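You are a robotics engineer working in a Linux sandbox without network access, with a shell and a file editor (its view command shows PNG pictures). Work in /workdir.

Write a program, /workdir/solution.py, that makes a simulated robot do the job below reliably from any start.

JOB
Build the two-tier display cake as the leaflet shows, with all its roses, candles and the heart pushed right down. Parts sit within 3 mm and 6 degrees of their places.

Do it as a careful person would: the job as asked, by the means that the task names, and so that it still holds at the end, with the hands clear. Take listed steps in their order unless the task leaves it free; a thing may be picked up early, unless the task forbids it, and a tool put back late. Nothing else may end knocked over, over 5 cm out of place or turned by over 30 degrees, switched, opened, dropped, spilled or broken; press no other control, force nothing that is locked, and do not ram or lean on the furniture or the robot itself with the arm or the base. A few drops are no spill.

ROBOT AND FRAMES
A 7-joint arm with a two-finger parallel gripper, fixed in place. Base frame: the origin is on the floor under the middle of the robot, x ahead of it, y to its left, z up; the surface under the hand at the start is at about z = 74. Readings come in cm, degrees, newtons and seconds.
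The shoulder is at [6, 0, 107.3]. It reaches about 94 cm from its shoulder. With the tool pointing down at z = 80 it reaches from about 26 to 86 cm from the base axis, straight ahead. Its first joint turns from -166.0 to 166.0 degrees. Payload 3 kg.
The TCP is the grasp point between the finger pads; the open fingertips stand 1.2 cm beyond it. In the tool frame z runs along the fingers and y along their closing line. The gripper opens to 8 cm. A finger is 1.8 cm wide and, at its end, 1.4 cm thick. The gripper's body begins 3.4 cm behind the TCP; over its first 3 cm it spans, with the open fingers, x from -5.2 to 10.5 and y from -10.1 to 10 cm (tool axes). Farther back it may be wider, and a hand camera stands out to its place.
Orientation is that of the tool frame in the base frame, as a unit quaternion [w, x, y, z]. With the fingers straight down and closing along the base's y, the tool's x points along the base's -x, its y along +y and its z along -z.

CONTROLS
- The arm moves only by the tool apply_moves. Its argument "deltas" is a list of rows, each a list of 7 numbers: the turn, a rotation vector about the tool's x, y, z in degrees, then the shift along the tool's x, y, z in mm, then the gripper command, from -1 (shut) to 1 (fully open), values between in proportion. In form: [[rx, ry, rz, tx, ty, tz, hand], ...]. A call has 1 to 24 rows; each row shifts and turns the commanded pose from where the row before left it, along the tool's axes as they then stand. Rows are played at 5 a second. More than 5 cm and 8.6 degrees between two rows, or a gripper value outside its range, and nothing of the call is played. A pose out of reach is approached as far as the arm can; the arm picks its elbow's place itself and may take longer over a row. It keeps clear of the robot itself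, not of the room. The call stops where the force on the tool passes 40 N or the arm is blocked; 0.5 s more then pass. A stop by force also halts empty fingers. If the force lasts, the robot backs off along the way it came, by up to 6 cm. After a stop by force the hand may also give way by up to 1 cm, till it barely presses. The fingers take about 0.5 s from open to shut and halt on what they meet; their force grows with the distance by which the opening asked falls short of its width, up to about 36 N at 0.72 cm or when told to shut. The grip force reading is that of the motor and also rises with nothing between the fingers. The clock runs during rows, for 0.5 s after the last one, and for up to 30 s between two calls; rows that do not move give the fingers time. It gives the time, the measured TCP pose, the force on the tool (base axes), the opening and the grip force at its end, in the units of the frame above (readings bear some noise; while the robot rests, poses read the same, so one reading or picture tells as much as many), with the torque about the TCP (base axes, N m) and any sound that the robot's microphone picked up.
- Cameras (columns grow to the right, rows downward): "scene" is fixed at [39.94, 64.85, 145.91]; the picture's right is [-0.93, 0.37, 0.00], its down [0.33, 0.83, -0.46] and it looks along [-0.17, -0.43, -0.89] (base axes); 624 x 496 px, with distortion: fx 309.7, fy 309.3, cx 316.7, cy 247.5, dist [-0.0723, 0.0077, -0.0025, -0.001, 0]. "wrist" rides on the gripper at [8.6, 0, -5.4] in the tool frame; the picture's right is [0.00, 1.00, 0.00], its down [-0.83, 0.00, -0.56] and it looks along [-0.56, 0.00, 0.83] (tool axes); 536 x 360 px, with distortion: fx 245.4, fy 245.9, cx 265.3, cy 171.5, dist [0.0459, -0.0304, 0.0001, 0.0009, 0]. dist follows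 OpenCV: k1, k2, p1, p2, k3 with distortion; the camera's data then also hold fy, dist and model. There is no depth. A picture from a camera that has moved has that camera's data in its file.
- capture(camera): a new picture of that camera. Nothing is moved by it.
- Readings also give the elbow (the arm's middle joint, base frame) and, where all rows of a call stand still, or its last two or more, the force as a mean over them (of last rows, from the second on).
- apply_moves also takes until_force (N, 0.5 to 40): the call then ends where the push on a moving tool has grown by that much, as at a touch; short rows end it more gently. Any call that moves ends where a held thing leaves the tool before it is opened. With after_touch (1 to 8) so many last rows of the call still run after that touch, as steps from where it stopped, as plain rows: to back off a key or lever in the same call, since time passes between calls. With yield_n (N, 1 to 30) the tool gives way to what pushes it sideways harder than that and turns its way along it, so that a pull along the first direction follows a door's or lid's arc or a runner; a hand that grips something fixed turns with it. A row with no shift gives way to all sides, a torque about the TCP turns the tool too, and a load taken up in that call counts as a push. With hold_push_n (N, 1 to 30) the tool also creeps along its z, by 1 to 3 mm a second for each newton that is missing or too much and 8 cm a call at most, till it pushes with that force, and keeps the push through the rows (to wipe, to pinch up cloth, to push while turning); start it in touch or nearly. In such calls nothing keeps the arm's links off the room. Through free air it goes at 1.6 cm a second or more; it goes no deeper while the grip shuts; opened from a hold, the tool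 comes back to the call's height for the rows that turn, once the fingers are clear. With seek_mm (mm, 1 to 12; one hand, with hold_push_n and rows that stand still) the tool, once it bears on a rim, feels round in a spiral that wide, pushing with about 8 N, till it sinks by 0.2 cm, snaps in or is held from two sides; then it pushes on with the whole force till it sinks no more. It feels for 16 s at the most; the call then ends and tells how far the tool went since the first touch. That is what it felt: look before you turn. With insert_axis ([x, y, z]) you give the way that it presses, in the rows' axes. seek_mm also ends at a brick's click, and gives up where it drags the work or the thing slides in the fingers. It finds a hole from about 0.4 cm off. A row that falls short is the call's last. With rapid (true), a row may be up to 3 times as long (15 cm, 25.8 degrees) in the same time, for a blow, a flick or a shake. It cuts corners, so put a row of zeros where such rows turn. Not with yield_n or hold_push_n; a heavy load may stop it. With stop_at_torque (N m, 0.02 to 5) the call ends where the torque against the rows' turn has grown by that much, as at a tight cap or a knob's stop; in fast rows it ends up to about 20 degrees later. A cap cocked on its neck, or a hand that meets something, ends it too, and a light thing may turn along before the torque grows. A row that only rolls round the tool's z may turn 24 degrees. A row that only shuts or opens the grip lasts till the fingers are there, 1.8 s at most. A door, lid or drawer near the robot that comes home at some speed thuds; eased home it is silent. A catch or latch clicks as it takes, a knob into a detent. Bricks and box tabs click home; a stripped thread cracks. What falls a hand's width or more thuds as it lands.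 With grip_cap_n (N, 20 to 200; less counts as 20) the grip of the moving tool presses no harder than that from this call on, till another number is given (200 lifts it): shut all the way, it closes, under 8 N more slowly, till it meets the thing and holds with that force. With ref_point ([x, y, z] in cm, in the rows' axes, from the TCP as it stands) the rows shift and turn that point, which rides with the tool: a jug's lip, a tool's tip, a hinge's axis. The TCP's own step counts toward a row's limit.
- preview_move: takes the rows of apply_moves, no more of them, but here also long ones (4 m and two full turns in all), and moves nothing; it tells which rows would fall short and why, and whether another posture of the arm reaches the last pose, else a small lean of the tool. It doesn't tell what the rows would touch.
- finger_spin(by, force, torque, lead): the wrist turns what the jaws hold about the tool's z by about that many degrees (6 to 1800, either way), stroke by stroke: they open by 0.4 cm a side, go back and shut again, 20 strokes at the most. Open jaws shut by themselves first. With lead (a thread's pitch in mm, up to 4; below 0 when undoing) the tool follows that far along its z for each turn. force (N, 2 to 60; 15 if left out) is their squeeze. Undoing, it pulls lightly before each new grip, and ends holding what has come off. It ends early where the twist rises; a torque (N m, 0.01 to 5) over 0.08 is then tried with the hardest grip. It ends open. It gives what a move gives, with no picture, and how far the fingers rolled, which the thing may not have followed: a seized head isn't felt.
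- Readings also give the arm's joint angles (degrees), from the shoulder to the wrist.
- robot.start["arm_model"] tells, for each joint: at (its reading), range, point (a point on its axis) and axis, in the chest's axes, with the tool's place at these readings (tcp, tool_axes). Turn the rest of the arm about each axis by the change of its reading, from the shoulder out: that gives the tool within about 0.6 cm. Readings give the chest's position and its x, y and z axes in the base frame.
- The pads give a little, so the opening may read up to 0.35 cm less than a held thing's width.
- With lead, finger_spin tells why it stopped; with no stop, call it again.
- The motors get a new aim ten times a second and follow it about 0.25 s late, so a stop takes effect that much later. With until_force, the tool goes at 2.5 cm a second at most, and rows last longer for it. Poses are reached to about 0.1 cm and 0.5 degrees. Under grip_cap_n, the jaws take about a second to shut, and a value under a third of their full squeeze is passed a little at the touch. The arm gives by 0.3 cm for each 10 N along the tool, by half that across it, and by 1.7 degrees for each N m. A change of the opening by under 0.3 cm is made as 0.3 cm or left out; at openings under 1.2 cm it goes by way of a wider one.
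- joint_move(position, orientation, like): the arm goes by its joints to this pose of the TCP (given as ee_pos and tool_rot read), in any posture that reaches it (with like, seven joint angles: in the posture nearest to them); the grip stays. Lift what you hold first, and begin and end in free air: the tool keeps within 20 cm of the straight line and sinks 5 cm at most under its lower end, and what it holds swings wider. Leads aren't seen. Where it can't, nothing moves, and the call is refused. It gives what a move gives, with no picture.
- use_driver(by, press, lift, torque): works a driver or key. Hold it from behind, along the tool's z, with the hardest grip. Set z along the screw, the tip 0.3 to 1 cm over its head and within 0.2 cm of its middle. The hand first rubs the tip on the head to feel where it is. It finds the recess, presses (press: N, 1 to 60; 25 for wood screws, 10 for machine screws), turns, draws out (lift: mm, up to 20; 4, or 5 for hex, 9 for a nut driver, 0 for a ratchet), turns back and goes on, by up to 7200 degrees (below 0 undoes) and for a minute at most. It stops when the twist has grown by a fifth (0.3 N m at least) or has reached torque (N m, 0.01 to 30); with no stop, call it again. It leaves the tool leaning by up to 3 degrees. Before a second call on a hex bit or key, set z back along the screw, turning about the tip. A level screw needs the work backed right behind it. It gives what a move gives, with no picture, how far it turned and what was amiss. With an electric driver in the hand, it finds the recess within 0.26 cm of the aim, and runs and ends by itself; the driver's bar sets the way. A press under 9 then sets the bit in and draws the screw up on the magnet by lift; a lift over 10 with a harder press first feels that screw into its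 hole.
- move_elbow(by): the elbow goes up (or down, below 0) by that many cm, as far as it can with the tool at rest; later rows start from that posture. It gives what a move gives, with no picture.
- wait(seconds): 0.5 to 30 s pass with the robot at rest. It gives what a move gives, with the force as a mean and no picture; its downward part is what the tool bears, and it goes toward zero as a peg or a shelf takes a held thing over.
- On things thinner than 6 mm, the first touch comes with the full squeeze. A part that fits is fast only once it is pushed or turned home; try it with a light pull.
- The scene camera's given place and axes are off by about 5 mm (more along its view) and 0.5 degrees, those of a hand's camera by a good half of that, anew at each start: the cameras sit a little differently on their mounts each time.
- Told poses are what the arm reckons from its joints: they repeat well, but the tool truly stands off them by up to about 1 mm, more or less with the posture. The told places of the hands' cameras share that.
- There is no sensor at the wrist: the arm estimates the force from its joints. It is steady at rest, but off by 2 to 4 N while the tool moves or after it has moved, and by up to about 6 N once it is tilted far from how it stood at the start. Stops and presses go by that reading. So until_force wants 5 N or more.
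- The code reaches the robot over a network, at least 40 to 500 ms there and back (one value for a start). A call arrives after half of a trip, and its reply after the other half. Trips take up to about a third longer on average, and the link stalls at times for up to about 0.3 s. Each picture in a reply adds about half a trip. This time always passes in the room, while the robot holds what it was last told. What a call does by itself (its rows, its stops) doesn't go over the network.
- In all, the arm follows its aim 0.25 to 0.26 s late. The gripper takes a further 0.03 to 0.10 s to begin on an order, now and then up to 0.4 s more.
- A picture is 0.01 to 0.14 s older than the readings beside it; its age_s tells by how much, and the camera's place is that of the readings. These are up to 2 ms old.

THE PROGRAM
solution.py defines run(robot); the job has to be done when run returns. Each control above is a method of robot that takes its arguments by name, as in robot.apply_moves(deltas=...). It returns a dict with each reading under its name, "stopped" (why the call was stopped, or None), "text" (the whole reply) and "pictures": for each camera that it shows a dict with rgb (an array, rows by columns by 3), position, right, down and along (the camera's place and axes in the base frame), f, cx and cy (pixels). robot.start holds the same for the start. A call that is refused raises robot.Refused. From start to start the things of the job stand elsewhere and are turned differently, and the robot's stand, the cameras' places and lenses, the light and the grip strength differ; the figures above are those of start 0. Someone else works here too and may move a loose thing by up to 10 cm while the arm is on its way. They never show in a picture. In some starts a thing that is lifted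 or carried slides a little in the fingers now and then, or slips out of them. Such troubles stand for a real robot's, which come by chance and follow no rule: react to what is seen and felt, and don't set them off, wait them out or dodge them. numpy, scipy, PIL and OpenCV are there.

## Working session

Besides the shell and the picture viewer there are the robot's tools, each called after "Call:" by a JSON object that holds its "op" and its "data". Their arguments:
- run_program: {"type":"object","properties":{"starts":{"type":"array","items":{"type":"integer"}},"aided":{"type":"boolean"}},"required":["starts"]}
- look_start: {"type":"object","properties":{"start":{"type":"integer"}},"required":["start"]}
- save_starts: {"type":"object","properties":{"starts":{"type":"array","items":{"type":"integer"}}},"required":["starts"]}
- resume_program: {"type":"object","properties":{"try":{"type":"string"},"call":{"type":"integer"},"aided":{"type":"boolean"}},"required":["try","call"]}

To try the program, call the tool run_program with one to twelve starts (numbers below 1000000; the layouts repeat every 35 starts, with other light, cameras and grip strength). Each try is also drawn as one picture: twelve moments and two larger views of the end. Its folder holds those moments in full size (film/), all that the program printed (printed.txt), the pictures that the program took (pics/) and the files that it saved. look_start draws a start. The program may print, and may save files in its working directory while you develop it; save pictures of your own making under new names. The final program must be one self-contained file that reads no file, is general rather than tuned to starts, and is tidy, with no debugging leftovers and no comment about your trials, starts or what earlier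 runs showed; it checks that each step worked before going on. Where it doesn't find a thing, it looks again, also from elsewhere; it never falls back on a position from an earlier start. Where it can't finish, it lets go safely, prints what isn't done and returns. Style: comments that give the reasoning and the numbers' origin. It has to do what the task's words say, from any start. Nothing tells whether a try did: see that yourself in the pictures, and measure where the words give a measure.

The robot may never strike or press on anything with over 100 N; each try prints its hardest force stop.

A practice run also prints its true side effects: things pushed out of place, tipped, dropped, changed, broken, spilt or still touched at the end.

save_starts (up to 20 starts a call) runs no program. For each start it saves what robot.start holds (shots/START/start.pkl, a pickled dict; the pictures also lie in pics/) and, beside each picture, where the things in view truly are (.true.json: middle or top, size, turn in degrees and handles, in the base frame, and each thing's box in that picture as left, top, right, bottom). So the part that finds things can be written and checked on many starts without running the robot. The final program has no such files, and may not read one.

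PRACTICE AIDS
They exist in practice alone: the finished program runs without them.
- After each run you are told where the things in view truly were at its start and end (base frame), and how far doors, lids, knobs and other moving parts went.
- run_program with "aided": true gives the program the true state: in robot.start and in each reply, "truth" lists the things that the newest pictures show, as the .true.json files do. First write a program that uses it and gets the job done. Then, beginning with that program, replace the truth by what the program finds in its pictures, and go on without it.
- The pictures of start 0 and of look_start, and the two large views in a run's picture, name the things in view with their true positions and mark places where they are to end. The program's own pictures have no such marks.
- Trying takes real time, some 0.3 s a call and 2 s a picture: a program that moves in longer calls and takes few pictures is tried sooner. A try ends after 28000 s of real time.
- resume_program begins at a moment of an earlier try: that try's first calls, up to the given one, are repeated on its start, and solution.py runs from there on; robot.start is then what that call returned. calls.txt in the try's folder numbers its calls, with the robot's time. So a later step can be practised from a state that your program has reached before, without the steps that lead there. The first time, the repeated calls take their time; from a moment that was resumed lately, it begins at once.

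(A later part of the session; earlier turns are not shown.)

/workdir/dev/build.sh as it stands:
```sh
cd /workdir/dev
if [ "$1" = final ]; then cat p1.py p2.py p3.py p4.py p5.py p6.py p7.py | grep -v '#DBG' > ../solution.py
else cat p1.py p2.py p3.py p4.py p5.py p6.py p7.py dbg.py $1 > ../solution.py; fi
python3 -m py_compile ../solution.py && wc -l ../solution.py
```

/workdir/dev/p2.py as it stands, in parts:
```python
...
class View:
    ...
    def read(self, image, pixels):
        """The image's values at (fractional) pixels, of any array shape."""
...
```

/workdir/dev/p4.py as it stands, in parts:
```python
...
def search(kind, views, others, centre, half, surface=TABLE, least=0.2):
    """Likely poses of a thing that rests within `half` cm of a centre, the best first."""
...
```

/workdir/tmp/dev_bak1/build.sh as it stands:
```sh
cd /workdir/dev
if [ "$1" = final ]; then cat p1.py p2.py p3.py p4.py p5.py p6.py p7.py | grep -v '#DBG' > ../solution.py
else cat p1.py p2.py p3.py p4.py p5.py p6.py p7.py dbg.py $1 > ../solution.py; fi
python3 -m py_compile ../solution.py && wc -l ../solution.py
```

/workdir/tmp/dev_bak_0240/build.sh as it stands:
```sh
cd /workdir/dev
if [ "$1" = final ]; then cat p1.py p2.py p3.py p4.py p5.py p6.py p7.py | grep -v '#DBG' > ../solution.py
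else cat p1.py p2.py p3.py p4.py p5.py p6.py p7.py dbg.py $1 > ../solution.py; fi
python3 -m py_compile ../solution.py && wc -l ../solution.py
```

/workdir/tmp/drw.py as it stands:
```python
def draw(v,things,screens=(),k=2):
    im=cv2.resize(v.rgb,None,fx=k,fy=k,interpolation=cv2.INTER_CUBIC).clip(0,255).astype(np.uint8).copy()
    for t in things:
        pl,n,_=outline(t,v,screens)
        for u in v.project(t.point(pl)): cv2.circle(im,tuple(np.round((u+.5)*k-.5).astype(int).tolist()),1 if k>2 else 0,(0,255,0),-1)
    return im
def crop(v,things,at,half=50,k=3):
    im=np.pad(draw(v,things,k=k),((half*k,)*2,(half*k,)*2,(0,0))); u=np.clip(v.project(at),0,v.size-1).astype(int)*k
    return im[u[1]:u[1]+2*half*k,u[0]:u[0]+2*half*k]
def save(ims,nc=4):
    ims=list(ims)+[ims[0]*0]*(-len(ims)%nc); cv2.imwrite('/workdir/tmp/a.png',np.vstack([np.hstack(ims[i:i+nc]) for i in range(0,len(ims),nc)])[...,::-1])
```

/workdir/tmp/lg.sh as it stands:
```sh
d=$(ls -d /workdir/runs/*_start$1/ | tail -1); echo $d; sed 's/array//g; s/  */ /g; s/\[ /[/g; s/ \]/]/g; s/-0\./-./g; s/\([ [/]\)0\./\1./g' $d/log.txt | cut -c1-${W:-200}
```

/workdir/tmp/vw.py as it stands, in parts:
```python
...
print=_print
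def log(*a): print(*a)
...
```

View /workdir/runs/066_start111/film.png

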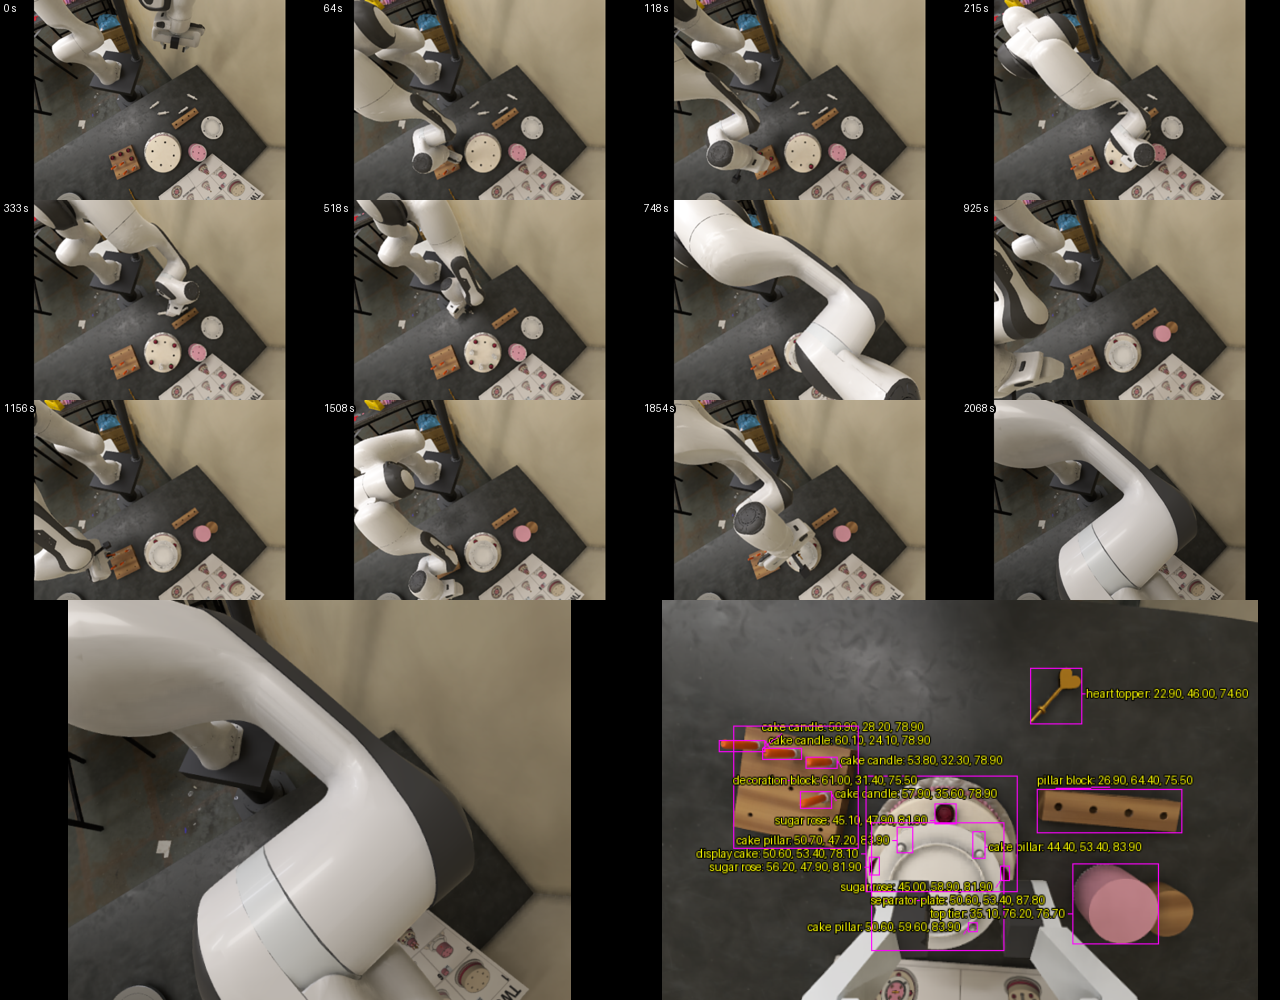

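```bash
cd /workdir; bash tmp/lg.sh 111 | grep -E 'fetch|make room|push plan|raked|re-lay|pick cost|grip w|set down|SETBACK|confirm heart|SLIP' | cut -c1-150 | head -40
```

```text
 7/ 18 fetch heart [50.]
 8/ 21 confirm heart .90/.81/170 [-.05 .14 .] e[-.08 -.07 -.02] t93/93 y0.2
 8/ 21 make room [52.5 52.68 52.94]
 9/ 23 pick cost .0 lean 1 tilt 0 camz -.00
 10/ 32 grip w 1.05 [-.01 .04 -.] [.29 -1. 1.22]
 13/ 54 fetch heart [50.]
 14/ 59 confirm heart .92/.81/171 [-.01 .01 .] e[-.09 -.07 -.01] t93/93 y0.2
 14/ 59 make room [52.68 52.94]
 15/ 61 pick cost .0 lean 1 tilt 0 camz .01
 16/ 70 grip w 1.05 [-.01 .03 .02] [.15 .46 1.27]
 19/ 92 fetch heart [50.]
 20/ 96 confirm heart .89/.85/165 [.02 -.04 .] e[-.08 -.1 -.01] t93/93 y0.3
 20/ 96 make room [52.94]
 21/ 98 pick cost .0 lean 0 tilt 0 camz -.00
 22/107 grip w 1.05 [-.02 .04 -.03] [.33 -.89 1.53]
 24/116 in hand kept .62 wide .99 px 15.5 SLIP tip [-.04 -.01 .41] ang .4 | was e[-.01 .03 -.45] t0/0 fit e[-.01 .03 -.04] t0/0
 25/126 fetch heart [50.]
 26/130 confirm heart .85/.87/165 [-.04 .01 .] e[-.12 -.1 -.01] t93/93 y0.3
 26/130 push plan 1 5 [34.69 13.71 .59]
 27/132 pick cost .0 lean 30 tilt 30 camz .51
 28/141 grip w 1.03 [.02 .02 .04] [.96 -.38 .66]
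 28/143 push plan 1 12 [31.04 13.78 .59]
 30/151 confirm heart .95/.91/82 [.03 .06 -.] e[-.08 -.04 -.02] t93/93 y0.4
 33/169 raked 8.0 cm (([5.35, 3.34, -.]), 10, ([32.4 , 19.94, .58]))
 33/169 push plan 1 12 [29.57 13.79 .58]
 35/176 confirm heart .93/.89/82 [.01 .08 -.] e[-.05 -.02 -.02] t93/93 y0.2
 38/187 raked 8.0 cm (([5.74, 2.55, .04]), 11, ([31.77, 19.68, .63]))
 38/187 push plan 1 12 [31.68 12.91 .63]
 40/192 confirm heart .92/.88/78 [-.01 .04 -.] e[-.1 -.09 .03] t93/93 y0.2
 43/212 raked 8.0 cm (([4.74, 3.9 , -.04]), -10, ([32.22, 19.03, .58]))
 43/212 push plan 1 12 [29.45 12.85 .58]
 45/217 confirm heart 1.00/.75/103 [-.09 -. .] e[-.03 -.01 -.01] t93/93 y-.1
 48/228 raked 8.0 cm (([5.55, 2.59, .04]), 10, ([31.49, 18.63, .63]))
 48/228 push plan 1 15 [31.37 11.86 .63]
 50/231 confirm heart 1.00/.72/99 [-.1 .02 -.] e[-.15 -.05 .03] t93/93 y-1.0
 53/242 raked 8.0 cm (([4.82, 3.95, -.08]), -10, ([31.92, 18.06, .55]))
 53/242 push plan 1 14 [29.11 11.91 .55]
 55/245 confirm heart .99/.73/104 [-.11 -.04 .] e[-.05 -.12 -.05] t93/93 y0.4
 58/256 raked 8.0 cm (([5.59, 2.48, .07]), 10, ([31.25, 17.64, .62]))
 60/265 in hand kept .67 wide 1.00 px 4.9 SLIP tip [.09 -.07 .13] ang .8 | was e[-.08 .06 -.15] t0/0 fit e[-.02 .04 -.03] t1/0
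```

```bash
cd /workdir; bash dev/build.sh; df -h /workdir | tail -1; du -sh runs
```

```text
2769 ../solution.py
/dev/vda        252G   15G   67G  18% /
14G	runs
```

Call:
{"op": "run_program", "data": {"starts": [122,123,124,125,126,127,128,129,130,131,132,133], "aided": true}}

```text
start 122: the program ran to its end; ended at 1108 s after 660 calls; force stops 0; side effects: none; picture: runs/067_start122/film.png
truly, at the start (base frame, cm): cake pillar middle [39.9, 61.0, 75.1], turned 66.0 degrees; sugar rose middle [57.9, 22.3, 76.7], turned -30.0 degrees; cake pillar middle [23.8, 34.7, 75.1], turned -69.0 degrees; sugar rose middle [62.4, 19.7, 76.7], turned -30.0 degrees; cake pillar middle [32.1, 39.6, 75.1], turned 24.0 degrees; sugar rose middle [66.9, 17.0, 76.7], turned -30.0 degrees; cake pillar middle [36.3, 60.2, 75.1], turned -122.0 degrees; sugar rose middle [60.5, 26.8, 76.7], turned -30.0 degrees; separator plate middle [35.7, 78.3, 77.6], turned -42.0 degrees; top tier middle [46.5, 67.2, 76.7], turned -44.0 degrees; heart topper middle [71.1, 38.6, 74.6], turned -127.0 degrees; cake candle middle [65.0, 24.2, 78.9], turned -30.0 degrees; cake candle middle [69.5, 21.5, 78.9], turned -30.0 degrees; cake candle middle [63.2, 31.3, 78.9], turned -30.0 degrees; cake candle middle [67.7, 28.6, 78.9], turned -30.0 degrees; pillar block middle [27.7, 56.7, 75.5], turned -49.0 degrees
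truly, at the end (base frame, cm): cake pillar middle [44.5, 46.4, 83.9], turned 32.0 degrees; sugar rose middle [56.2, 51.8, 81.9], turned -75.0 degrees; sugar rose middle [56.2, 40.9, 81.9], turned 165.0 degrees; cake pillar middle [50.7, 52.6, 83.9], turned 79.0 degrees; sugar rose middle [45.2, 51.9, 81.9], turned -26.0 degrees; cake pillar middle [50.7, 40.2, 83.9], turned -60.0 degrees; sugar rose middle [45.1, 40.9, 81.9], turned -175.0 degrees; separator plate middle [50.8, 46.4, 87.8], turned -46.0 degrees; top tier middle [50.8, 46.5, 90.3], turned 135.0 degrees; heart topper middle [50.8, 46.4, 95.5], turned 136.0 degrees; cake candle middle [47.4, 46.5, 95.0], turned 114.0 degrees; cake candle middle [50.8, 49.9, 95.0], turned 53.0 degrees; cake candle middle [54.2, 46.4, 95.0], turned -125.0 degrees; cake candle middle [50.7, 43.1, 95.0], turned -6.0 degrees; display cake middle [50.7, 46.4, 78.1], turned -45.0 degrees; pillar block middle [27.7, 56.7, 75.5], turned -49.0 degrees
The cake is built.
VERDICT ro4 0.09 t0 | pi3 0.04 t0 | pl1 0.11 t0 y-1 | ti1 0.17 t0 y0 | he1 0.11 t0 y1 | ca4 0.16 t0

start 123: the program ran to its end; ended at 1676 s after 985 calls; force stops 0; side effects: none; picture: runs/067_start123/film.png
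truly, at the start (base frame, cm): cake pillar middle [63.4, 16.3, 75.1], turned -85.0 degrees; sugar rose middle [56.2, -21.2, 76.7], turned -84.0 degrees; cake pillar middle [47.2, -7.8, 75.1], turned -156.0 degrees; sugar rose middle [56.8, -26.3, 76.7], turned -84.0 degrees; cake pillar middle [40.2, 4.5, 75.1], turned -71.0 degrees; sugar rose middle [57.4, -31.5, 76.7], turned -84.0 degrees; cake pillar middle [86.4, 23.5, 75.1], turned -101.0 degrees; sugar rose middle [61.4, -20.6, 76.7], turned -84.0 degrees; separator plate middle [69.7, 33.1, 77.6], turned -86.0 degrees; top tier middle [75.3, 13.8, 76.7], turned -90.0 degrees; heart topper middle [65.1, -41.4, 74.6], turned 55.0 degrees; cake candle middle [62.0, -25.7, 78.9], turned -84.0 degrees; cake candle middle [62.6, -30.9, 78.9], turned -84.0 degrees; cake candle middle [66.6, -20.0, 78.9], turned -84.0 degrees; cake candle middle [67.2, -25.2, 78.9], turned -84.0 degrees; display cake middle [63.6, -3.0, 78.1], turned -90.0 degrees
truly, at the end (base frame, cm): sugar rose middle [63.6, 4.9, 81.9], turned -104.0 degrees; cake pillar middle [59.2, -7.3, 83.9], turned 117.0 degrees; cake pillar middle [68.0, -7.4, 83.9], turned -148.0 degrees; sugar rose middle [63.6, -10.7, 81.9], turned 96.0 degrees; cake pillar middle [59.2, 1.4, 83.9], turned -113.0 degrees; sugar rose middle [55.7, -3.0, 81.9], turned 90.0 degrees; separator plate middle [63.6, -3.0, 87.8], turned 179.0 degrees; top tier middle [63.6, -3.0, 90.3], turned 180.0 degrees; heart topper middle [63.7, -3.0, 95.5], turned 89.0 degrees; cake candle middle [61.2, -5.4, 95.0], turned 145.0 degrees; cake candle middle [66.0, -0.6, 95.0], turned -89.0 degrees; cake candle middle [61.2, -0.6, 95.0], turned -4.0 degrees; cake candle middle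 [66.0, -5.5, 95.0], turned 45.0 degrees; display cake middle [63.6, -3.0, 78.1], turned -90.0 degrees; decoration block middle [62.0, -25.7, 75.5], turned -84.0 degrees; pillar block middle [54.6, 21.5, 75.5], turned -90.0 degrees
The cake is built. | 1x the pillar does not go in. | 1x the pillar finds no seat.
VERDICT ro3 0.08 t0 | pi3 0.06 t0 | pl1 0.04 t0 y-1 | ti1 0.07 t0 y-0 | he1 0.12 t0 y-1 | ca4 0.15 t0

start 124: the program ran to its end; ended at 1135 s after 535 calls; force stops 0; side effects: none; picture: runs/067_start124/film.png
truly, at the start (base frame, cm): cake pillar middle [53.0, 33.0, 75.1], turned 0.0 degrees; sugar rose middle [50.0, -24.5, 76.7], turned -109.0 degrees; cake pillar middle [45.2, 6.1, 75.1], turned -54.0 degrees; sugar rose middle [48.3, -29.4, 76.7], turned -109.0 degrees; cake pillar middle [43.3, -5.4, 75.1], turned 152.0 degrees; sugar rose middle [46.6, -34.3, 76.7], turned -109.0 degrees; cake pillar middle [44.1, 20.7, 75.1], turned -153.0 degrees; sugar rose middle [54.9, -26.3, 76.7], turned -109.0 degrees; separator plate middle [68.7, 25.6, 77.6], turned -75.0 degrees; top tier middle [74.6, 9.6, 76.7], turned -91.0 degrees; heart topper middle [44.6, -15.0, 74.6], turned -61.0 degrees; cake candle middle [53.2, -31.2, 78.9], turned -109.0 degrees; cake candle middle [51.5, -36.1, 78.9], turned -109.0 degrees; cake candle middle [59.8, -28.0, 78.9], turned -109.0 degrees; cake candle middle [58.1, -32.9, 78.9], turned -109.0 degrees; display cake middle [63.6, -8.0, 78.1], turned -90.0 degrees
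truly, at the end (base frame, cm): cake pillar middle [59.2, -12.3, 83.9], turned 5.0 degrees; sugar rose middle [55.8, -8.0, 81.9], turned -89.0 degrees; cake pillar middle [59.2, -3.6, 83.9], turned 54.0 degrees; cake pillar middle [68.0, -12.4, 83.9], turned -139.0 degrees; sugar rose middle [63.7, -15.8, 81.9], turned -50.0 degrees; separator plate middle [63.6, -8.1, 87.8], turned 180.0 degrees; top tier middle [63.6, -8.1, 90.3], turned -180.0 degrees; heart topper middle [63.6, -8.1, 95.5], turned 91.0 degrees; cake candle middle [61.2, -5.7, 95.0], turned 11.0 degrees; cake candle middle [61.2, -10.5, 95.0], turned -107.0 degrees; cake candle middle [66.0, -5.6, 95.0], turned 162.0 degrees; cake candle middle [66.0, -10.4, 95.0], turned -9.0 degrees; display cake middle [63.6, -8.0, 78.1], turned -90.0 degrees; pillar block middle [54.6, 16.5, 75.5], turned -90.0 degrees; decoration block middle [53.2, -31.2, 75.5], turned -109.0 degrees
The cake is built.
VERDICT ro2 0.07 t0 | pi3 0.08 t0 | pl1 0.12 t0 y-0 | ti1 0.13 t0 y-0 | he1 0.12 t0 y1 | ca4 0.12 t0

start 125: the program ran to its end; ended at 927 s after 554 calls; force stops 0; side effects: none; picture: runs/067_start125/film.png
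truly, at the start (base frame, cm): cake pillar middle [51.3, 35.4, 75.1], turned -81.0 degrees; sugar rose middle [64.2, -24.9, 76.7], turned -100.0 degrees; cake pillar middle [32.1, 24.7, 75.1], turned -144.0 degrees; sugar rose middle [63.3, -30.0, 76.7], turned -100.0 degrees; sugar rose middle [62.4, -35.1, 76.7], turned -100.0 degrees; cake pillar middle [34.6, 15.3, 75.1], turned 50.0 degrees; sugar rose middle [69.3, -25.7, 76.7], turned -100.0 degrees; separator plate middle [66.9, 30.2, 77.6], turned -78.0 degrees; top tier middle [75.3, 13.8, 76.7], turned -90.0 degrees; heart topper middle [51.9, -39.8, 74.6], turned 168.0 degrees; cake candle middle [68.4, -30.9, 78.9], turned -100.0 degrees; cake candle middle [67.5, -36.0, 78.9], turned -100.0 degrees; cake candle middle [74.4, -26.6, 78.9], turned -100.0 degrees; cake candle middle [73.5, -31.7, 78.9], turned -100.0 degrees; display cake middle [63.6, -3.0, 78.1], turned -90.0 degrees; decoration block middle [68.4, -30.9, 75.5], turned -100.0 degrees
truly, at the end (base frame, cm): cake pillar middle [59.3, -7.4, 83.9], turned -179.0 degrees; sugar rose middle [63.7, 4.8, 81.9], turned 105.0 degrees; cake pillar middle [59.2, 1.4, 83.9], turned 64.0 degrees; sugar rose middle [55.8, -3.0, 81.9], turned -179.0 degrees; cake pillar middle [68.0, -7.4, 83.9], turned -130.0 degrees; sugar rose middle [63.7, -10.8, 81.9], turned 136.0 degrees; separator plate middle [63.6, -2.9, 87.8], turned 180.0 degrees; top tier middle [63.5, -2.9, 90.3], turned 180.0 degrees; heart topper middle [63.5, -2.9, 95.5], turned 90.0 degrees; cake candle middle [61.2, -0.5, 95.0], turned -120.0 degrees; cake candle middle [61.1, -5.3, 95.0], turned -50.0 degrees; cake candle middle [66.0, -0.5, 95.0], turned 41.0 degrees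; cake candle middle [65.9, -5.3, 95.0], turned -170.0 degrees; display cake middle [63.6, -3.0, 78.1], turned -90.0 degrees; pillar block middle [54.6, 21.5, 75.5], turned -90.0 degrees
The cake is built.
VERDICT ro3 0.06 t0 | pi3 0.05 t0 | pl1 0.11 t0 y-0 | ti1 0.18 t0 y-0 | he1 0.17 t0 y-0 | ca4 0.18 t0

start 126: the program ran to its end; ended at 907 s after 529 calls; force stops 0; side effects: none; picture: runs/067_start126/film.png
truly, at the start (base frame, cm): cake pillar middle [20.0, 40.9, 75.1], turned 3.0 degrees; sugar rose middle [73.0, 23.7, 76.7], turned -58.0 degrees; cake pillar middle [34.2, 40.0, 75.1], turned 58.0 degrees; sugar rose middle [75.7, 19.3, 76.7], turned -58.0 degrees; cake pillar middle [16.4, 53.5, 75.1], turned 0.0 degrees; sugar rose middle [78.5, 14.9, 76.7], turned -58.0 degrees; cake pillar middle [24.8, 28.6, 75.1], turned 31.0 degrees; sugar rose middle [77.4, 26.4, 76.7], turned -58.0 degrees; separator plate middle [45.8, 72.5, 77.6], turned -30.0 degrees; top tier middle [54.1, 59.5, 76.7], turned -45.0 degrees; heart topper middle [59.4, 6.1, 74.6], turned 95.0 degrees; cake candle middle [80.1, 22.0, 78.9], turned -58.0 degrees; cake candle middle [82.9, 17.6, 78.9], turned -58.0 degrees; cake candle middle [81.8, 29.2, 78.9], turned -58.0 degrees; cake candle middle [84.5, 24.8, 78.9], turned -58.0 degrees; pillar block middle [34.0, 50.3, 75.5], turned -45.0 degrees
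truly, at the end (base frame, cm): cake pillar middle [57.8, 33.1, 83.9], turned -136.0 degrees; cake pillar middle [51.5, 39.3, 83.9], turned -93.0 degrees; sugar rose middle [63.3, 33.8, 81.9], turned 77.0 degrees; cake pillar middle [63.9, 39.3, 83.9], turned -144.0 degrees; sugar rose middle [52.3, 33.8, 81.9], turned -13.0 degrees; separator plate middle [57.8, 39.3, 87.8], turned -45.0 degrees; top tier middle [57.7, 39.2, 90.3], turned 135.0 degrees; heart topper middle [57.7, 39.2, 95.5], turned 135.0 degrees; cake candle middle [61.1, 39.2, 95.0], turned 57.0 degrees; cake candle middle [57.7, 42.7, 95.0], turned -3.0 degrees; cake candle middle [57.7, 35.8, 95.0], turned 28.0 degrees; cake candle middle [54.3, 39.2, 95.0], turned -23.0 degrees; display cake middle [57.7, 39.3, 78.1], turned -45.0 degrees; pillar block middle [34.0, 50.3, 75.5], turned -45.0 degrees
The cake is built.
VERDICT ro2 0.07 t0 | pi3 0.06 t0 | pl1 0.06 t0 y-0 | ti1 0.13 t0 y-0 | he1 0.12 t0 y-0 | ca4 0.13 t0

start 127: the program ran to its end; ended at 1390 s after 720 calls; force stops 0; side effects: none; picture: runs/067_start127/film.png
truly, at the start (base frame, cm): cake pillar middle [46.9, 26.4, 75.1], turned 156.0 degrees; sugar rose middle [66.4, -13.1, 76.7], turned -84.0 degrees; cake pillar middle [43.7, 32.1, 75.1], turned -103.0 degrees; sugar rose middle [67.0, -18.3, 76.7], turned -84.0 degrees; cake pillar middle [44.3, 41.7, 75.1], turned 2.0 degrees; sugar rose middle [67.5, -23.4, 76.7], turned -84.0 degrees; cake pillar middle [79.3, 10.2, 75.1], turned -167.0 degrees; sugar rose middle [71.6, -12.5, 76.7], turned -84.0 degrees; separator plate middle [68.7, 41.7, 77.6], turned -84.0 degrees; top tier middle [75.7, 25.4, 76.7], turned -76.0 degrees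; heart topper middle [46.5, -19.3, 74.6], turned 167.0 degrees; cake candle middle [72.1, -17.7, 78.9], turned -84.0 degrees; cake candle middle [72.7, -22.8, 78.9], turned -84.0 degrees; cake candle middle [76.7, -11.9, 78.9], turned -84.0 degrees; cake candle middle [77.3, -17.1, 78.9], turned -84.0 degrees; pillar block middle [54.6, 31.5, 75.5], turned -90.0 degrees
truly, at the end (base frame, cm): cake pillar middle [59.3, 2.6, 83.9], turned 162.0 degrees; cake pillar middle [68.1, 2.6, 83.9], turned -105.0 degrees; sugar rose middle [63.6, -0.8, 81.9], turned 107.0 degrees; cake pillar middle [59.2, 11.3, 83.9], turned 35.0 degrees; sugar rose middle [55.8, 6.9, 81.9], turned 117.0 degrees; separator plate middle [63.7, 7.0, 87.8], turned 180.0 degrees; top tier middle [63.6, 7.0, 90.3], turned -180.0 degrees; heart topper middle [63.6, 6.9, 95.5], turned 91.0 degrees; cake candle middle [61.2, 4.6, 95.0], turned 157.0 degrees; cake candle middle [61.2, 9.4, 95.0], turned -105.0 degrees; cake candle middle [66.0, 9.3, 95.0], turned 147.0 degrees; cake candle middle [66.0, 4.6, 95.0], turned -35.0 degrees; display cake middle [63.6, 7.0, 78.1], turned -90.0 degrees; pillar block middle [54.6, 31.5, 75.5], turned -90.0 degrees
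The cake is built.
VERDICT ro2 0.08 t0 | pi3 0.06 t0 | pl1 0.08 t0 y-0 | ti1 0.06 t0 y-0 | he1 0.08 t0 y1 | ca4 0.09 t0

start 128: the program ran to its end; ended at 1398 s after 735 calls; force stops 0; side effects: none; picture: runs/067_start128/film.png
truly, at the start (base frame, cm): cake pillar middle [40.7, 37.5, 75.1], turned -99.0 degrees; sugar rose middle [50.6, -12.2, 76.7], turned -76.0 degrees; cake pillar middle [47.0, 45.1, 75.1], turned 133.0 degrees; sugar rose middle [51.8, -17.2, 76.7], turned -76.0 degrees; cake pillar middle [78.8, 8.6, 75.4], turned 115.0 degrees; sugar rose middle [53.1, -22.3, 76.7], turned -76.0 degrees; cake pillar middle [44.4, 22.5, 75.1], turned 54.0 degrees; sugar rose middle [55.6, -10.9, 76.7], turned -76.0 degrees; separator plate middle [69.9, 40.1, 77.6], turned -66.0 degrees; top tier middle [75.3, 23.8, 76.7], turned -90.0 degrees; heart topper middle [78.1, -7.4, 74.6], turned -138.0 degrees; cake candle middle [56.9, -16.0, 78.9], turned -76.0 degrees; cake candle middle [58.2, -21.0, 78.9], turned -76.0 degrees; cake candle middle [60.6, -9.6, 78.9], turned -76.0 degrees; cake candle middle [61.9, -14.7, 78.9], turned -76.0 degrees; display cake middle [63.6, 7.0, 78.1], turned -90.0 degrees
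truly, at the end (base frame, cm): cake pillar middle [68.0, 2.7, 83.9], turned -122.0 degrees; sugar rose middle [63.7, -0.8, 81.9], turned 125.0 degrees; cake pillar middle [59.2, 11.4, 83.9], turned -114.0 degrees; cake pillar middle [59.2, 2.7, 83.9], turned 152.0 degrees; sugar rose middle [55.8, 7.0, 81.9], turned 125.0 degrees; separator plate middle [63.6, 7.1, 87.8], turned -180.0 degrees; top tier middle [63.7, 7.0, 90.3], turned -180.0 degrees; heart topper middle [63.7, 7.0, 95.5], turned 91.0 degrees; cake candle middle [61.3, 4.6, 95.0], turned -45.0 degrees; cake candle middle [66.1, 9.4, 95.0], turned -45.0 degrees; cake candle middle [66.1, 4.6, 95.0], turned 165.0 degrees; cake candle middle [61.3, 9.4, 95.0], turned 94.0 degrees; display cake middle [63.6, 7.0, 78.1], turned -90.0 degrees; pillar block middle [54.6, 31.5, 75.5], turned -90.0 degrees; decoration block middle [56.8, -16.0, 75.5], turned -76.0 degrees
The cake is built. | 1x the fingers missed the heart.
VERDICT ro2 0.06 t0 | pi3 0.08 t0 | pl1 0.06 t0 y-0 | ti1 0.12 t0 y-0 | he1 0.10 t0 y1 | ca4 0.12 t0

start 129: the program ran to its end; ended at 1321 s after 757 calls; force stops 0; side effects: none; picture: runs/067_start129/film.png
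truly, at the start (base frame, cm): cake pillar middle [37.9, 22.4, 75.1], turned 12.0 degrees; sugar rose middle [47.0, -20.9, 76.7], turned -57.0 degrees; cake pillar middle [60.3, 18.0, 75.1], turned 179.0 degrees; sugar rose middle [49.9, -25.2, 76.7], turned -57.0 degrees; cake pillar middle [43.7, 13.2, 75.1], turned 96.0 degrees; sugar rose middle [52.7, -29.6, 76.7], turned -57.0 degrees; cake pillar middle [45.8, 36.3, 75.1], turned -153.0 degrees; sugar rose middle [51.4, -18.0, 76.7], turned -57.0 degrees; separator plate middle [68.7, 35.0, 77.6], turned -69.0 degrees; top tier middle [75.3, 18.8, 76.7], turned -90.0 degrees; heart topper middle [79.4, -6.2, 74.6], turned 10.0 degrees; cake candle middle [54.2, -22.4, 78.9], turned -57.0 degrees; cake candle middle [57.1, -26.8, 78.9], turned -57.0 degrees; cake candle middle [55.8, -15.2, 78.9], turned -57.0 degrees; cake candle middle [58.6, -19.6, 78.9], turned -57.0 degrees; display cake middle [63.6, 2.0, 78.1], turned -90.0 degrees
truly, at the end (base frame, cm): cake pillar middle [59.2, 6.4, 83.9], turned 38.0 degrees; cake pillar middle [59.2, -2.4, 83.9], turned 151.0 degrees; sugar rose middle [55.9, 2.0, 81.9], turned -17.0 degrees; cake pillar middle [68.0, -2.4, 83.9], turned -142.0 degrees; sugar rose middle [63.7, -5.8, 81.9], turned -48.0 degrees; separator plate middle [63.7, 2.0, 87.8], turned -180.0 degrees; top tier middle [63.8, 2.0, 90.3], turned -180.0 degrees; heart topper middle [63.7, 2.0, 95.5], turned 91.0 degrees; cake candle middle [61.4, -0.4, 95.0], turned 64.0 degrees; cake candle middle [61.3, 4.4, 95.0], turned 93.0 degrees; cake candle middle [66.2, -0.4, 95.0], turned 113.0 degrees; cake candle middle [66.1, 4.4, 95.0], turned 13.0 degrees; display cake middle [63.6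, 2.0, 78.1], turned -90.0 degrees; pillar block middle [54.6, 26.5, 75.5], turned -90.0 degrees; decoration block middle [54.2, -22.4, 75.5], turned -57.0 degrees
The cake is built.
VERDICT ro2 0.08 t0 | pi3 0.05 t0 | pl1 0.07 t0 y-0 | ti1 0.18 t0 y-0 | he1 0.07 t0 y1 | ca4 0.17 t0

start 130: the program ran to its end; ended at 1331 s after 675 calls; force stops 0; side effects: none; picture: runs/067_start130/film.png
truly, at the start (base frame, cm): cake pillar middle [38.4, 29.5, 75.1], turned -55.0 degrees; sugar rose middle [53.2, -29.9, 76.7], turned -66.0 degrees; cake pillar middle [46.9, 32.2, 75.1], turned 180.0 degrees; sugar rose middle [55.3, -34.7, 76.7], turned -66.0 degrees; cake pillar middle [51.3, 42.5, 75.1], turned -49.0 degrees; sugar rose middle [57.4, -39.5, 76.7], turned -66.0 degrees; cake pillar middle [79.4, -4.9, 75.1], turned 59.0 degrees; sugar rose middle [58.0, -27.8, 76.7], turned -66.0 degrees; separator plate middle [70.7, 31.1, 77.6], turned -93.0 degrees; top tier middle [75.0, 14.2, 76.7], turned -86.0 degrees; heart topper middle [72.4, -30.3, 74.6], turned 119.0 degrees; cake candle middle [60.1, -32.6, 78.9], turned -66.0 degrees; cake candle middle [62.2, -37.4, 78.9], turned -66.0 degrees; cake candle middle [62.8, -25.8, 78.9], turned -66.0 degrees; cake candle middle [64.8, -30.5, 78.9], turned -66.0 degrees; decoration block middle [60.1, -32.6, 75.5], turned -66.0 degrees
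truly, at the end (base frame, cm): cake pillar middle [59.3, -7.4, 83.9], turned 159.0 degrees; cake pillar middle [68.0, -7.4, 83.9], turned -148.0 degrees; sugar rose middle [63.5, 4.8, 81.9], turned 143.0 degrees; sugar rose middle [55.8, -3.1, 81.9], turned -12.0 degrees; cake pillar middle [59.2, 1.4, 83.9], turned 33.0 degrees; sugar rose middle [63.6, -10.9, 81.9], turned -50.0 degrees; separator plate middle [63.6, -3.0, 87.8], turned -179.0 degrees; top tier middle [63.7, -3.0, 90.3], turned -180.0 degrees; heart topper middle [63.8, -3.0, 95.5], turned 93.0 degrees; cake candle middle [66.1, -0.6, 95.0], turned -26.0 degrees; cake candle middle [66.1, -5.5, 95.0], turned -174.0 degrees; cake candle middle [61.3, -5.5, 95.0], turned -16.0 degrees; cake candle middle [61.3, -0.6, 95.0], turned -56.0 degrees; display cake middle [63.6, -3.0, 78.1], turned -90.0 degrees; pillar block middle [54.6, 21.5, 75.5], turned -90.0 degrees
The cake is built.
VERDICT ro3 0.08 t0 | pi3 0.08 t0 | pl1 0.02 t0 y1 | ti1 0.12 t0 y-0 | he1 0.20 t0 y3 | ca4 0.13 t0

start 131: the program ran to its end; ended at 1200 s after 613 calls; force stops 0; side effects: none; picture: runs/067_start131/film.png
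truly, at the start (base frame, cm): cake pillar middle [28.2, 44.6, 75.1], turned 131.0 degrees; sugar rose middle [60.7, 21.6, 76.7], turned -26.0 degrees; cake pillar middle [31.1, 52.8, 75.1], turned 45.0 degrees; sugar rose middle [65.4, 19.3, 76.7], turned -26.0 degrees; cake pillar middle [21.7, 57.9, 75.1], turned 128.0 degrees; sugar rose middle [70.1, 17.1, 76.7], turned -26.0 degrees; cake pillar middle [35.5, 38.3, 75.1], turned -115.0 degrees; sugar rose middle [63.0, 26.3, 76.7], turned -26.0 degrees; separator plate middle [42.3, 79.3, 77.6], turned -43.0 degrees; top tier middle [48.7, 63.4, 76.7], turned -61.0 degrees; heart topper middle [78.5, 35.2, 74.6], turned 177.0 degrees; cake candle middle [67.7, 24.0, 78.9], turned -26.0 degrees; cake candle middle [72.4, 21.7, 78.9], turned -26.0 degrees; cake candle middle [65.3, 30.9, 78.9], turned -26.0 degrees; cake candle middle [69.9, 28.7, 78.9], turned -26.0 degrees; pillar block middle [34.0, 57.3, 75.5], turned -45.0 degrees
truly, at the end (base frame, cm): cake pillar middle [57.7, 40.2, 83.9], turned -154.0 degrees; sugar rose middle [63.2, 51.9, 81.9], turned 169.0 degrees; cake pillar middle [51.5, 46.4, 83.9], turned -145.0 degrees; sugar rose middle [63.2, 40.8, 81.9], turned -11.0 degrees; sugar rose middle [52.2, 51.9, 81.9], turned -145.0 degrees; cake pillar middle [57.7, 52.6, 83.9], turned 86.0 degrees; sugar rose middle [52.1, 40.9, 81.9], turned -1.0 degrees; separator plate middle [57.6, 46.4, 87.8], turned -45.0 degrees; top tier middle [57.6, 46.4, 90.3], turned -45.0 degrees; heart topper middle [57.6, 46.3, 95.5], turned 136.0 degrees; cake candle middle [57.6, 49.8, 95.0], turned 28.0 degrees; cake candle middle [54.2, 46.4, 95.0], turned -42.0 degrees; cake candle middle [57.6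, 43.0, 95.0], turned -100.0 degrees; cake candle middle [61.0, 46.4, 95.0], turned 139.0 degrees; display cake middle [57.7, 46.4, 78.1], turned -45.0 degrees; decoration block middle [67.7, 24.0, 75.5], turned -26.0 degrees
The cake is built.
VERDICT ro4 0.05 t0 | pi3 0.04 t0 | pl1 0.09 t0 y0 | ti1 0.10 t0 y0 | he1 0.12 t0 y1 | ca4 0.10 t0

start 132: the program ran to its end; ended at 1440 s after 784 calls; force stops 0; side effects: none; picture: runs/067_start132/film.png
truly, at the start (base frame, cm): cake pillar middle [44.2, 51.5, 75.1], turned -156.0 degrees; sugar rose middle [59.4, 16.3, 76.7], turned -43.0 degrees; cake pillar middle [29.2, 40.6, 75.1], turned -160.0 degrees; sugar rose middle [63.1, 12.7, 76.7], turned -43.0 degrees; cake pillar middle [42.5, 21.1, 75.1], turned -49.0 degrees; sugar rose middle [66.9, 9.1, 76.7], turned -43.0 degrees; cake pillar middle [67.5, 51.5, 75.1], turned -61.0 degrees; sugar rose middle [62.9, 20.1, 76.7], turned -43.0 degrees; separator plate middle [38.9, 65.2, 77.6], turned -44.0 degrees; top tier middle [55.2, 61.1, 76.7], turned -45.0 degrees; heart topper middle [80.1, 5.1, 74.6], turned 33.0 degrees; cake candle middle [66.7, 16.5, 78.9], turned -43.0 degrees; cake candle middle [70.5, 12.9, 78.9], turned -43.0 degrees; cake candle middle [66.5, 23.8, 78.9], turned -43.0 degrees; cake candle middle [70.3, 20.3, 78.9], turned -43.0 degrees; display cake middle [57.7, 39.3, 78.1], turned -45.0 degrees
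truly, at the end (base frame, cm): cake pillar middle [57.7, 33.1, 83.9], turned -159.0 degrees; sugar rose middle [63.2, 33.8, 81.9], turned -17.0 degrees; cake pillar middle [57.7, 45.5, 83.9], turned -26.0 degrees; sugar rose middle [52.2, 44.8, 81.9], turned -29.0 degrees; cake pillar middle [51.5, 39.3, 83.9], turned 75.0 degrees; sugar rose middle [52.2, 33.8, 81.9], turned 131.0 degrees; separator plate middle [57.8, 39.3, 87.8], turned -45.0 degrees; top tier middle [57.8, 39.2, 90.3], turned 134.0 degrees; heart topper middle [57.8, 39.3, 95.5], turned 134.0 degrees; cake candle middle [57.8, 42.6, 95.0], turned -67.0 degrees; cake candle middle [61.2, 39.1, 95.0], turned 52.0 degrees; cake candle middle [57.7, 35.8, 95.0], turned 32.0 degrees; cake candle middle [54.4, 39.3, 95.0], turned 162.0 degrees; display cake middle [57.7, 39.3, 78.1], turned -45.0 degrees; decoration block middle [66.7, 16.5, 75.5], turned -43.0 degrees; pillar block middle [34.0, 50.3, 75.5], turned -45.0 degrees
The cake is built. | 1x the pillar is not where it was.
VERDICT ro3 0.03 t0 | pi3 0.01 t0 | pl1 0.10 t0 y-0 | ti1 0.15 t0 y-1 | he1 0.10 t0 y-1 | ca4 0.23 t0

start 133: the program ran to its end; ended at 940 s after 542 calls; force stops 0; side effects: none; picture: runs/067_start133/film.png
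truly, at the start (base frame, cm): cake pillar middle [35.2, 20.5, 75.1], turned 169.0 degrees; sugar rose middle [43.2, -23.1, 76.7], turned -87.0 degrees; cake pillar middle [49.8, 35.7, 75.1], turned -88.0 degrees; sugar rose middle [43.5, -28.3, 76.7], turned -87.0 degrees; cake pillar middle [58.3, 13.6, 75.1], turned -130.0 degrees; sugar rose middle [43.7, -33.5, 76.7], turned -87.0 degrees; cake pillar middle [39.6, 32.7, 75.1], turned 131.0 degrees; sugar rose middle [48.4, -22.9, 76.7], turned -87.0 degrees; separator plate middle [60.6, 29.6, 77.6], turned -66.0 degrees; top tier middle [70.3, 13.8, 76.7], turned -90.0 degrees; heart topper middle [63.5, -36.0, 74.6], turned 139.0 degrees; cake candle middle [48.6, -28.1, 78.9], turned -87.0 degrees; cake candle middle [48.9, -33.2, 78.9], turned -87.0 degrees; cake candle middle [53.6, -22.6, 78.9], turned -87.0 degrees; cake candle middle [53.8, -27.8, 78.9], turned -87.0 degrees; decoration block middle [48.6, -28.1, 75.5], turned -87.0 degrees
truly, at the end (base frame, cm): cake pillar middle [54.3, 1.4, 83.9], turned 78.0 degrees; sugar rose middle [50.7, -3.0, 81.9], turned 124.0 degrees; cake pillar middle [54.3, -7.3, 83.9], turned 149.0 degrees; sugar rose middle [58.7, 4.8, 81.9], turned -137.0 degrees; cake pillar middle [63.0, -7.4, 83.9], turned -129.0 degrees; sugar rose middle [58.6, -10.7, 81.9], turned 114.0 degrees; separator plate middle [58.6, -3.0, 87.8], turned -90.0 degrees; top tier middle [58.6, -3.0, 90.3], turned 179.0 degrees; heart topper middle [58.7, -3.0, 95.5], turned -90.0 degrees; cake candle middle [61.0, -5.4, 95.0], turned -58.0 degrees; cake candle middle [61.1, -0.7, 95.0], turned 43.0 degrees; cake candle middle [56.2, -5.4, 95.0], turned 153.0 degrees; cake candle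 middle [56.3, -0.6, 95.0], turned 72.0 degrees; display cake middle [58.6, -3.0, 78.1], turned -90.0 degrees; pillar block middle [39.0, 16.2, 75.5], turned -103.0 degrees; decoration block middle [48.7, -28.0, 75.5], turned -87.0 degrees
The cake is built.
VERDICT ro3 0.13 t0 | pi3 0.09 t0 | pl1 0.04 t0 y0 | ti1 0.06 t0 y-1 | he1 0.07 t0 y0 | ca4 0.13 t0
```

```bash
cd /workdir; bash tmp/lg.sh 123 | grep -v -E '^ *[0-9]+/ *[0-9]+ (\[\]|sites|riser|walls)' | awk '/does not go in/&&!s{s=NR} {a[NR]=$0} END{for(i=s-18;i<s+24;i++)print a[i]}' | grep -v -E 'lowered.*high 2\.[1-5]' | cut -c1-150; echo ====; bash tmp/lg.sh 128 | grep -B7 -A3 SETBACK | cut -c1-150; echo ====; bash tmp/lg.sh 132 | tail -9 | cut -c1-170; echo; bash tmp/lg.sh 130 | grep -E 'heart turn|centre' | cut -c1-170
```

```text
 43/239 stack 3 [-.05 .] turn -.07 res .01
 43/242 deep swing True
 43/243 deep swing True
 44/247 in hand kept .17 wide .65 px 46.8 tip [1.53 .23 .81] ang 2.0 | was e[.22 -.02 -.98] t0/16 fit e[1.78 .09 -.25] t2/16
 44/247 place cost 1.6
 45/254 felt .00: .57 tip [-.2 .01 .7] | was e[.27 -.08 -.98] t0/16 fit e[.18 -.1 -.48] t3/16
 45/318 SETBACK the pillar does not go in
 45/322 deep swing True
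 45/323 deep swing True
 46/327 cake 1.00/.65/132 [.07 -.01 -.]
 46/327 stack 3 [.05 -.02] turn .06 res .02
 47/334 in hand kept .14 wide .37 px 4.0 tip [-.21 -.1 .09] ang 1.4 | was e[.55 -.07 -1.18] t0/25 fit e[.37 -.12 -1.17] t1/25
 47/334 place cost 2.4
 48/341 felt .00: .60 tip [-.98 -.03 1.45] | was e[.59 -.1 -1.2] t0/26 fit e[-.05 -.1 -.34] t10/26
 48/365 lowered [.26 .14] True first 2.04 high 1.82 [.8 -.6 1.2] w 1.50
 48/372 lowered [-.26 -.14] True first 1.86 high 1.73 [1.4 -.8 -.1] w 1.50
 48/380 lowered [.29 -.53] True first 1.76 high 1.70 [-.4 1.3 1.1] w 1.50
 48/387 lowered [-.29 .53] True first 1.68 high .95 [.2 -.3 1.2] w .00
 48/387 SETBACK the pillar finds no seat
 49/390 seated .17/.04/188 [.18 .09 .29] askew 1.1 | seat e[-.02 8.67 .] t0/0
 50/395 seated .19/.03/277 [.23 -.01 .3] askew .8 | seat e[-.02 8.67 .] t0/0
 51/397 seated .19/.01/369 [.21 -. .33] askew .8 | seat e[-.02 8.67 .] t0/0
 55/405 pillar 1.00/.69 1.00/.69 1.00/.69 .95/.52 .94/.52
 55/405 hunt pillar [67.73 1.77 84.91] missing 0 [(([75.9 , 3.24, 75.34]), 'e[-.05 -.06 -.05] t96/96 y7.5')]
 55/405 fetch pillar [7.63 50. 50.]
 56/407 ends ['0.76', '0.28']
====
 99/516 heart .88/.83 .88/.83 .88/.83 .88/.83 .88/.83
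 99/516 hunt heart [38.44 21.65 74.7] missing 0 [(([38.47, 21.8 , 74.61]), 'e[-.02 .1 .01] t93/93 y-.1')]
 99/516 fetch heart [3.69]
100/518 confirm heart .90/.88/164 [-.01 . .] e[-.03 .11 .01] t93/93 y0.2
100/518 pick cost 1.8 lean 47 tilt 46 camz .72
101/523 confirm heart .87/.63/211 [-.08 -.01 -.] e[-.11 .09 .01] t93/93 y0.0
101/526 grip w .00 [.02 .01 .03] [-2.39 .16 -1.4]
101/527 SETBACK the fingers missed the heart
104/539 cake .80/.55/461 [-.09 -.05 .01]
104/539 []
104/539 []
====
139/753 seated .87/.56/45 [. .04 .05] askew .7 | seat e[-.02 -.13 .03] t0/0
140/758 cake 1.00/.55/83 [-.02 .06 -.]
140/758 stack 5 [.07 .07] turn .26 res .07
140/758 centre [-.15 .02 .] [.07 -.02 13.63] e[.04 -.04 .08] t0/0 y-.2 e[.07 -.01 -4.1] t0/0
140/758 centre station .10527198509746316
140/774 swing ends off by 5
141/776 cake 1.00/.72/89 [-.03 -. -.]
141/776 stack 5 [-.04 -.05] turn .29 res .04
141/776 centre [-.03 .14 .] [.03 -.07 13.63] e[. .01 .08] t0/0 y0.1 e[.07 -.01 -4.1] t0/0

 98/526 heart turn 1.8 .83 e[-.11 .1 -.02] t0/0 y-1.9
120/669 centre [-.11 -.05 .] [.11 .04 13.63] e[-. .04 .08] t0/0 y0.3 e[-.01 . -4.1] t0/0
```

```bash
cd /workdir; cat > tmp/st2.py <<'E'
import glob,re,numpy as np
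for f in sorted(glob.glob('runs/0[3-9]*/log.txt')):
    L=open(f).read().split('\n'); kept=None; kind=None
    for i,l in enumerate(L):
        m=re.search(r'fetch (\w+)',l); kind=m[1] if m else kind
        m=re.search(r'in hand kept ([\d.]+) wide ([\d.]+)',l)
        if m: kept=(m[1],m[2],'SLIP' in l)
        m=re.search(r'felt (\S+): ([\d.]+).*was e\[([^\]]*)\] (\S+).*fit e\[([^\]]*)\] (\S+)',l)
        if m:
            n=0
            while 'lowered' in L[i+1+n]: n+=1
            print(f[5:-8],kind,kept,'felt',m[1],m[2],'was %.2f'%np.linalg.norm(np.array(m[3].split(),float)),m[4],'fit %.2f'%np.linalg.norm(np.array(m[5].split(),float)),m[6],'tries',n,L[i+1+n][8:40].strip()[:30] if 'SETB' in L[i+1+n] else 'ok')
E
python3 tmp/st2.py | tail -45; python3 tmp/vw.py 067_start123 "[44,45,47,48]" 0.75 2
```

```text
035_start4 pillar ('1.00', '1.00', False) felt -0.25 0.94 was 0.58 t0/11 fit 0.24 t6/11 tries 1 ok
035_start6 rose ('0.94', '0.94', False) felt -0.35 0.79 was 0.76 t0/6 fit 0.16 t7/6 tries 0 SETBACK the rose has turned in
038_start7 candle ('0.81', '0.81', False) felt -0.22 0.84 was 0.13 t1/0 fit 0.36 t3/0 tries 1 ok
039_start12 heart ('0.73', '0.95', True) felt -0.03 0.93 was 0.16 t1/2 fit 0.16 t5/2 tries 1 ok
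039_start16 pillar ('0.42', '0.98', True) felt -0.10 1.00 was 0.27 t0/4 fit 0.11 t4/4 tries 1 ok
041_start21 pillar ('0.96', '0.96', False) felt 0.00 1.00 was 0.16 t0/5 fit 0.08 t5/5 tries 1 ok
041_start26 pillar ('0.67', '0.96', True) felt 0.00 0.93 was 0.26 t0/5 fit 0.25 t1/5 tries 2 ok
042_start34 rose ('0.84', '0.84', False) felt 0.00 0.83 was 0.18 t0/1 fit 0.18 t1/1 tries 1 ok
049_start5 pillar ('0.96', '0.96', False) felt 0.00 0.94 was 0.25 t0/5 fit 0.25 t1/5 tries 2 ok
053_start79 pillar ('0.94', '0.94', False) felt 0.00 0.92 was 0.30 t0/6 fit 0.14 t5/6 tries 1 ok
053_start87 pillar ('0.90', '0.90', False) felt 0.00 0.98 was 0.23 t0/5 fit 0.12 t5/5 tries 1 ok
054_start95 rose ('0.82', '0.82', False) felt 0.00 0.93 was 0.09 t0/3 fit 0.18 t7/3 tries 0 SETBACK the rose has turned in
054_start95 rose ('0.78', '0.87', False) felt 0.00 0.83 was 0.14 t0/6 fit 0.20 t2/6 tries 3 ok
062_start101 candle ('0.51', '0.77', False) felt -0.84 0.37 was 1.57 t0/1 fit 2.28 t4/1 tries 2 ok
062_start106 pillar ('0.13', '0.52', False) felt 0.00 0.66 was 0.82 t0/9 fit 0.65 t4/9 tries 11 SETBACK the pillar does not go
062_start106 pillar ('0.07', '0.74', False) felt 0.00 0.51 was 0.78 t1/10 fit 0.73 t7/10 tries 11 SETBACK the pillar does not go
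062_start97 pillar ('0.40', '0.98', True) felt 0.00 1.00 was 0.32 t0/5 fit 0.19 t5/5 tries 1 ok
062_start99 pillar ('0.91', '0.91', False) felt 0.00 0.99 was 0.19 t1/2 fit 0.12 t3/2 tries 1 ok
067_start123 pillar ('0.17', '0.65', False) felt 0.00 0.57 was 1.02 t0/16 fit 0.52 t3/16 tries 11 SETBACK the pillar does not go
067_start123 pillar ('0.14', '0.37', False) felt 0.00 0.60 was 1.34 t0/26 fit 0.36 t10/26 tries 7 SETBACK the pillar finds no se
067_start131 rose ('0.93', '0.93', False) felt 0.00 0.99 was 0.36 t0/6 fit 0.41 t1/6 tries 2 ok
```

View /workdir/tmp/a.png

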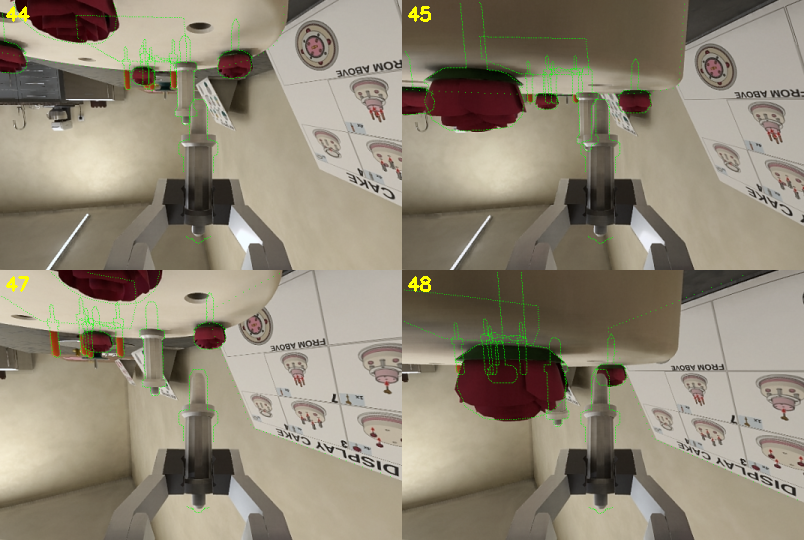

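```bash
cd /workdir; bash tmp/lg.sh 128 | grep -A22 SETBACK | grep -E 'heart' | cut -c1-130 | head -8; W=900 bash tmp/lg.sh 128 | grep 'survey missing' | grep -o "('heart'[^)]*)"; bash tmp/lg.sh 128 | grep 'set down' | tail -2; python3 tmp/vw.py 067_start128 "[100,101,102,105]" 0.75 2
```

```text
101/527 SETBACK the fingers missed the heart
104/539 heart .01/.00 .89/.78 .36/.37 .28/.26 .18/.13 .26/.25 .31/.27
104/539 survey missing {} [('block', 23, -7, 1), ('candle', 29, -11, 5), ('candle', 28, -6, 5), ('candle', 22, -2, 5), ('candle', 
104/539 fetch heart [3.58]
105/544 confirm heart .95/.86/165 [.09 -.02 .] e[.11 .06 -.] t93/93 y0.1
106/550 confirm heart .86/.74/206 [-.1 .04 .] e[.01 .1 -.] t93/93 y0.1
('heart', 14, 15, 1)
('heart', -4, -22, 1)
 74/377 set down [-14.64 -24.96 1.23] tilt 88 cost 4.7
 96/506 set down [-14.63 -25.16 .7] tilt 93 cost 5.8
```

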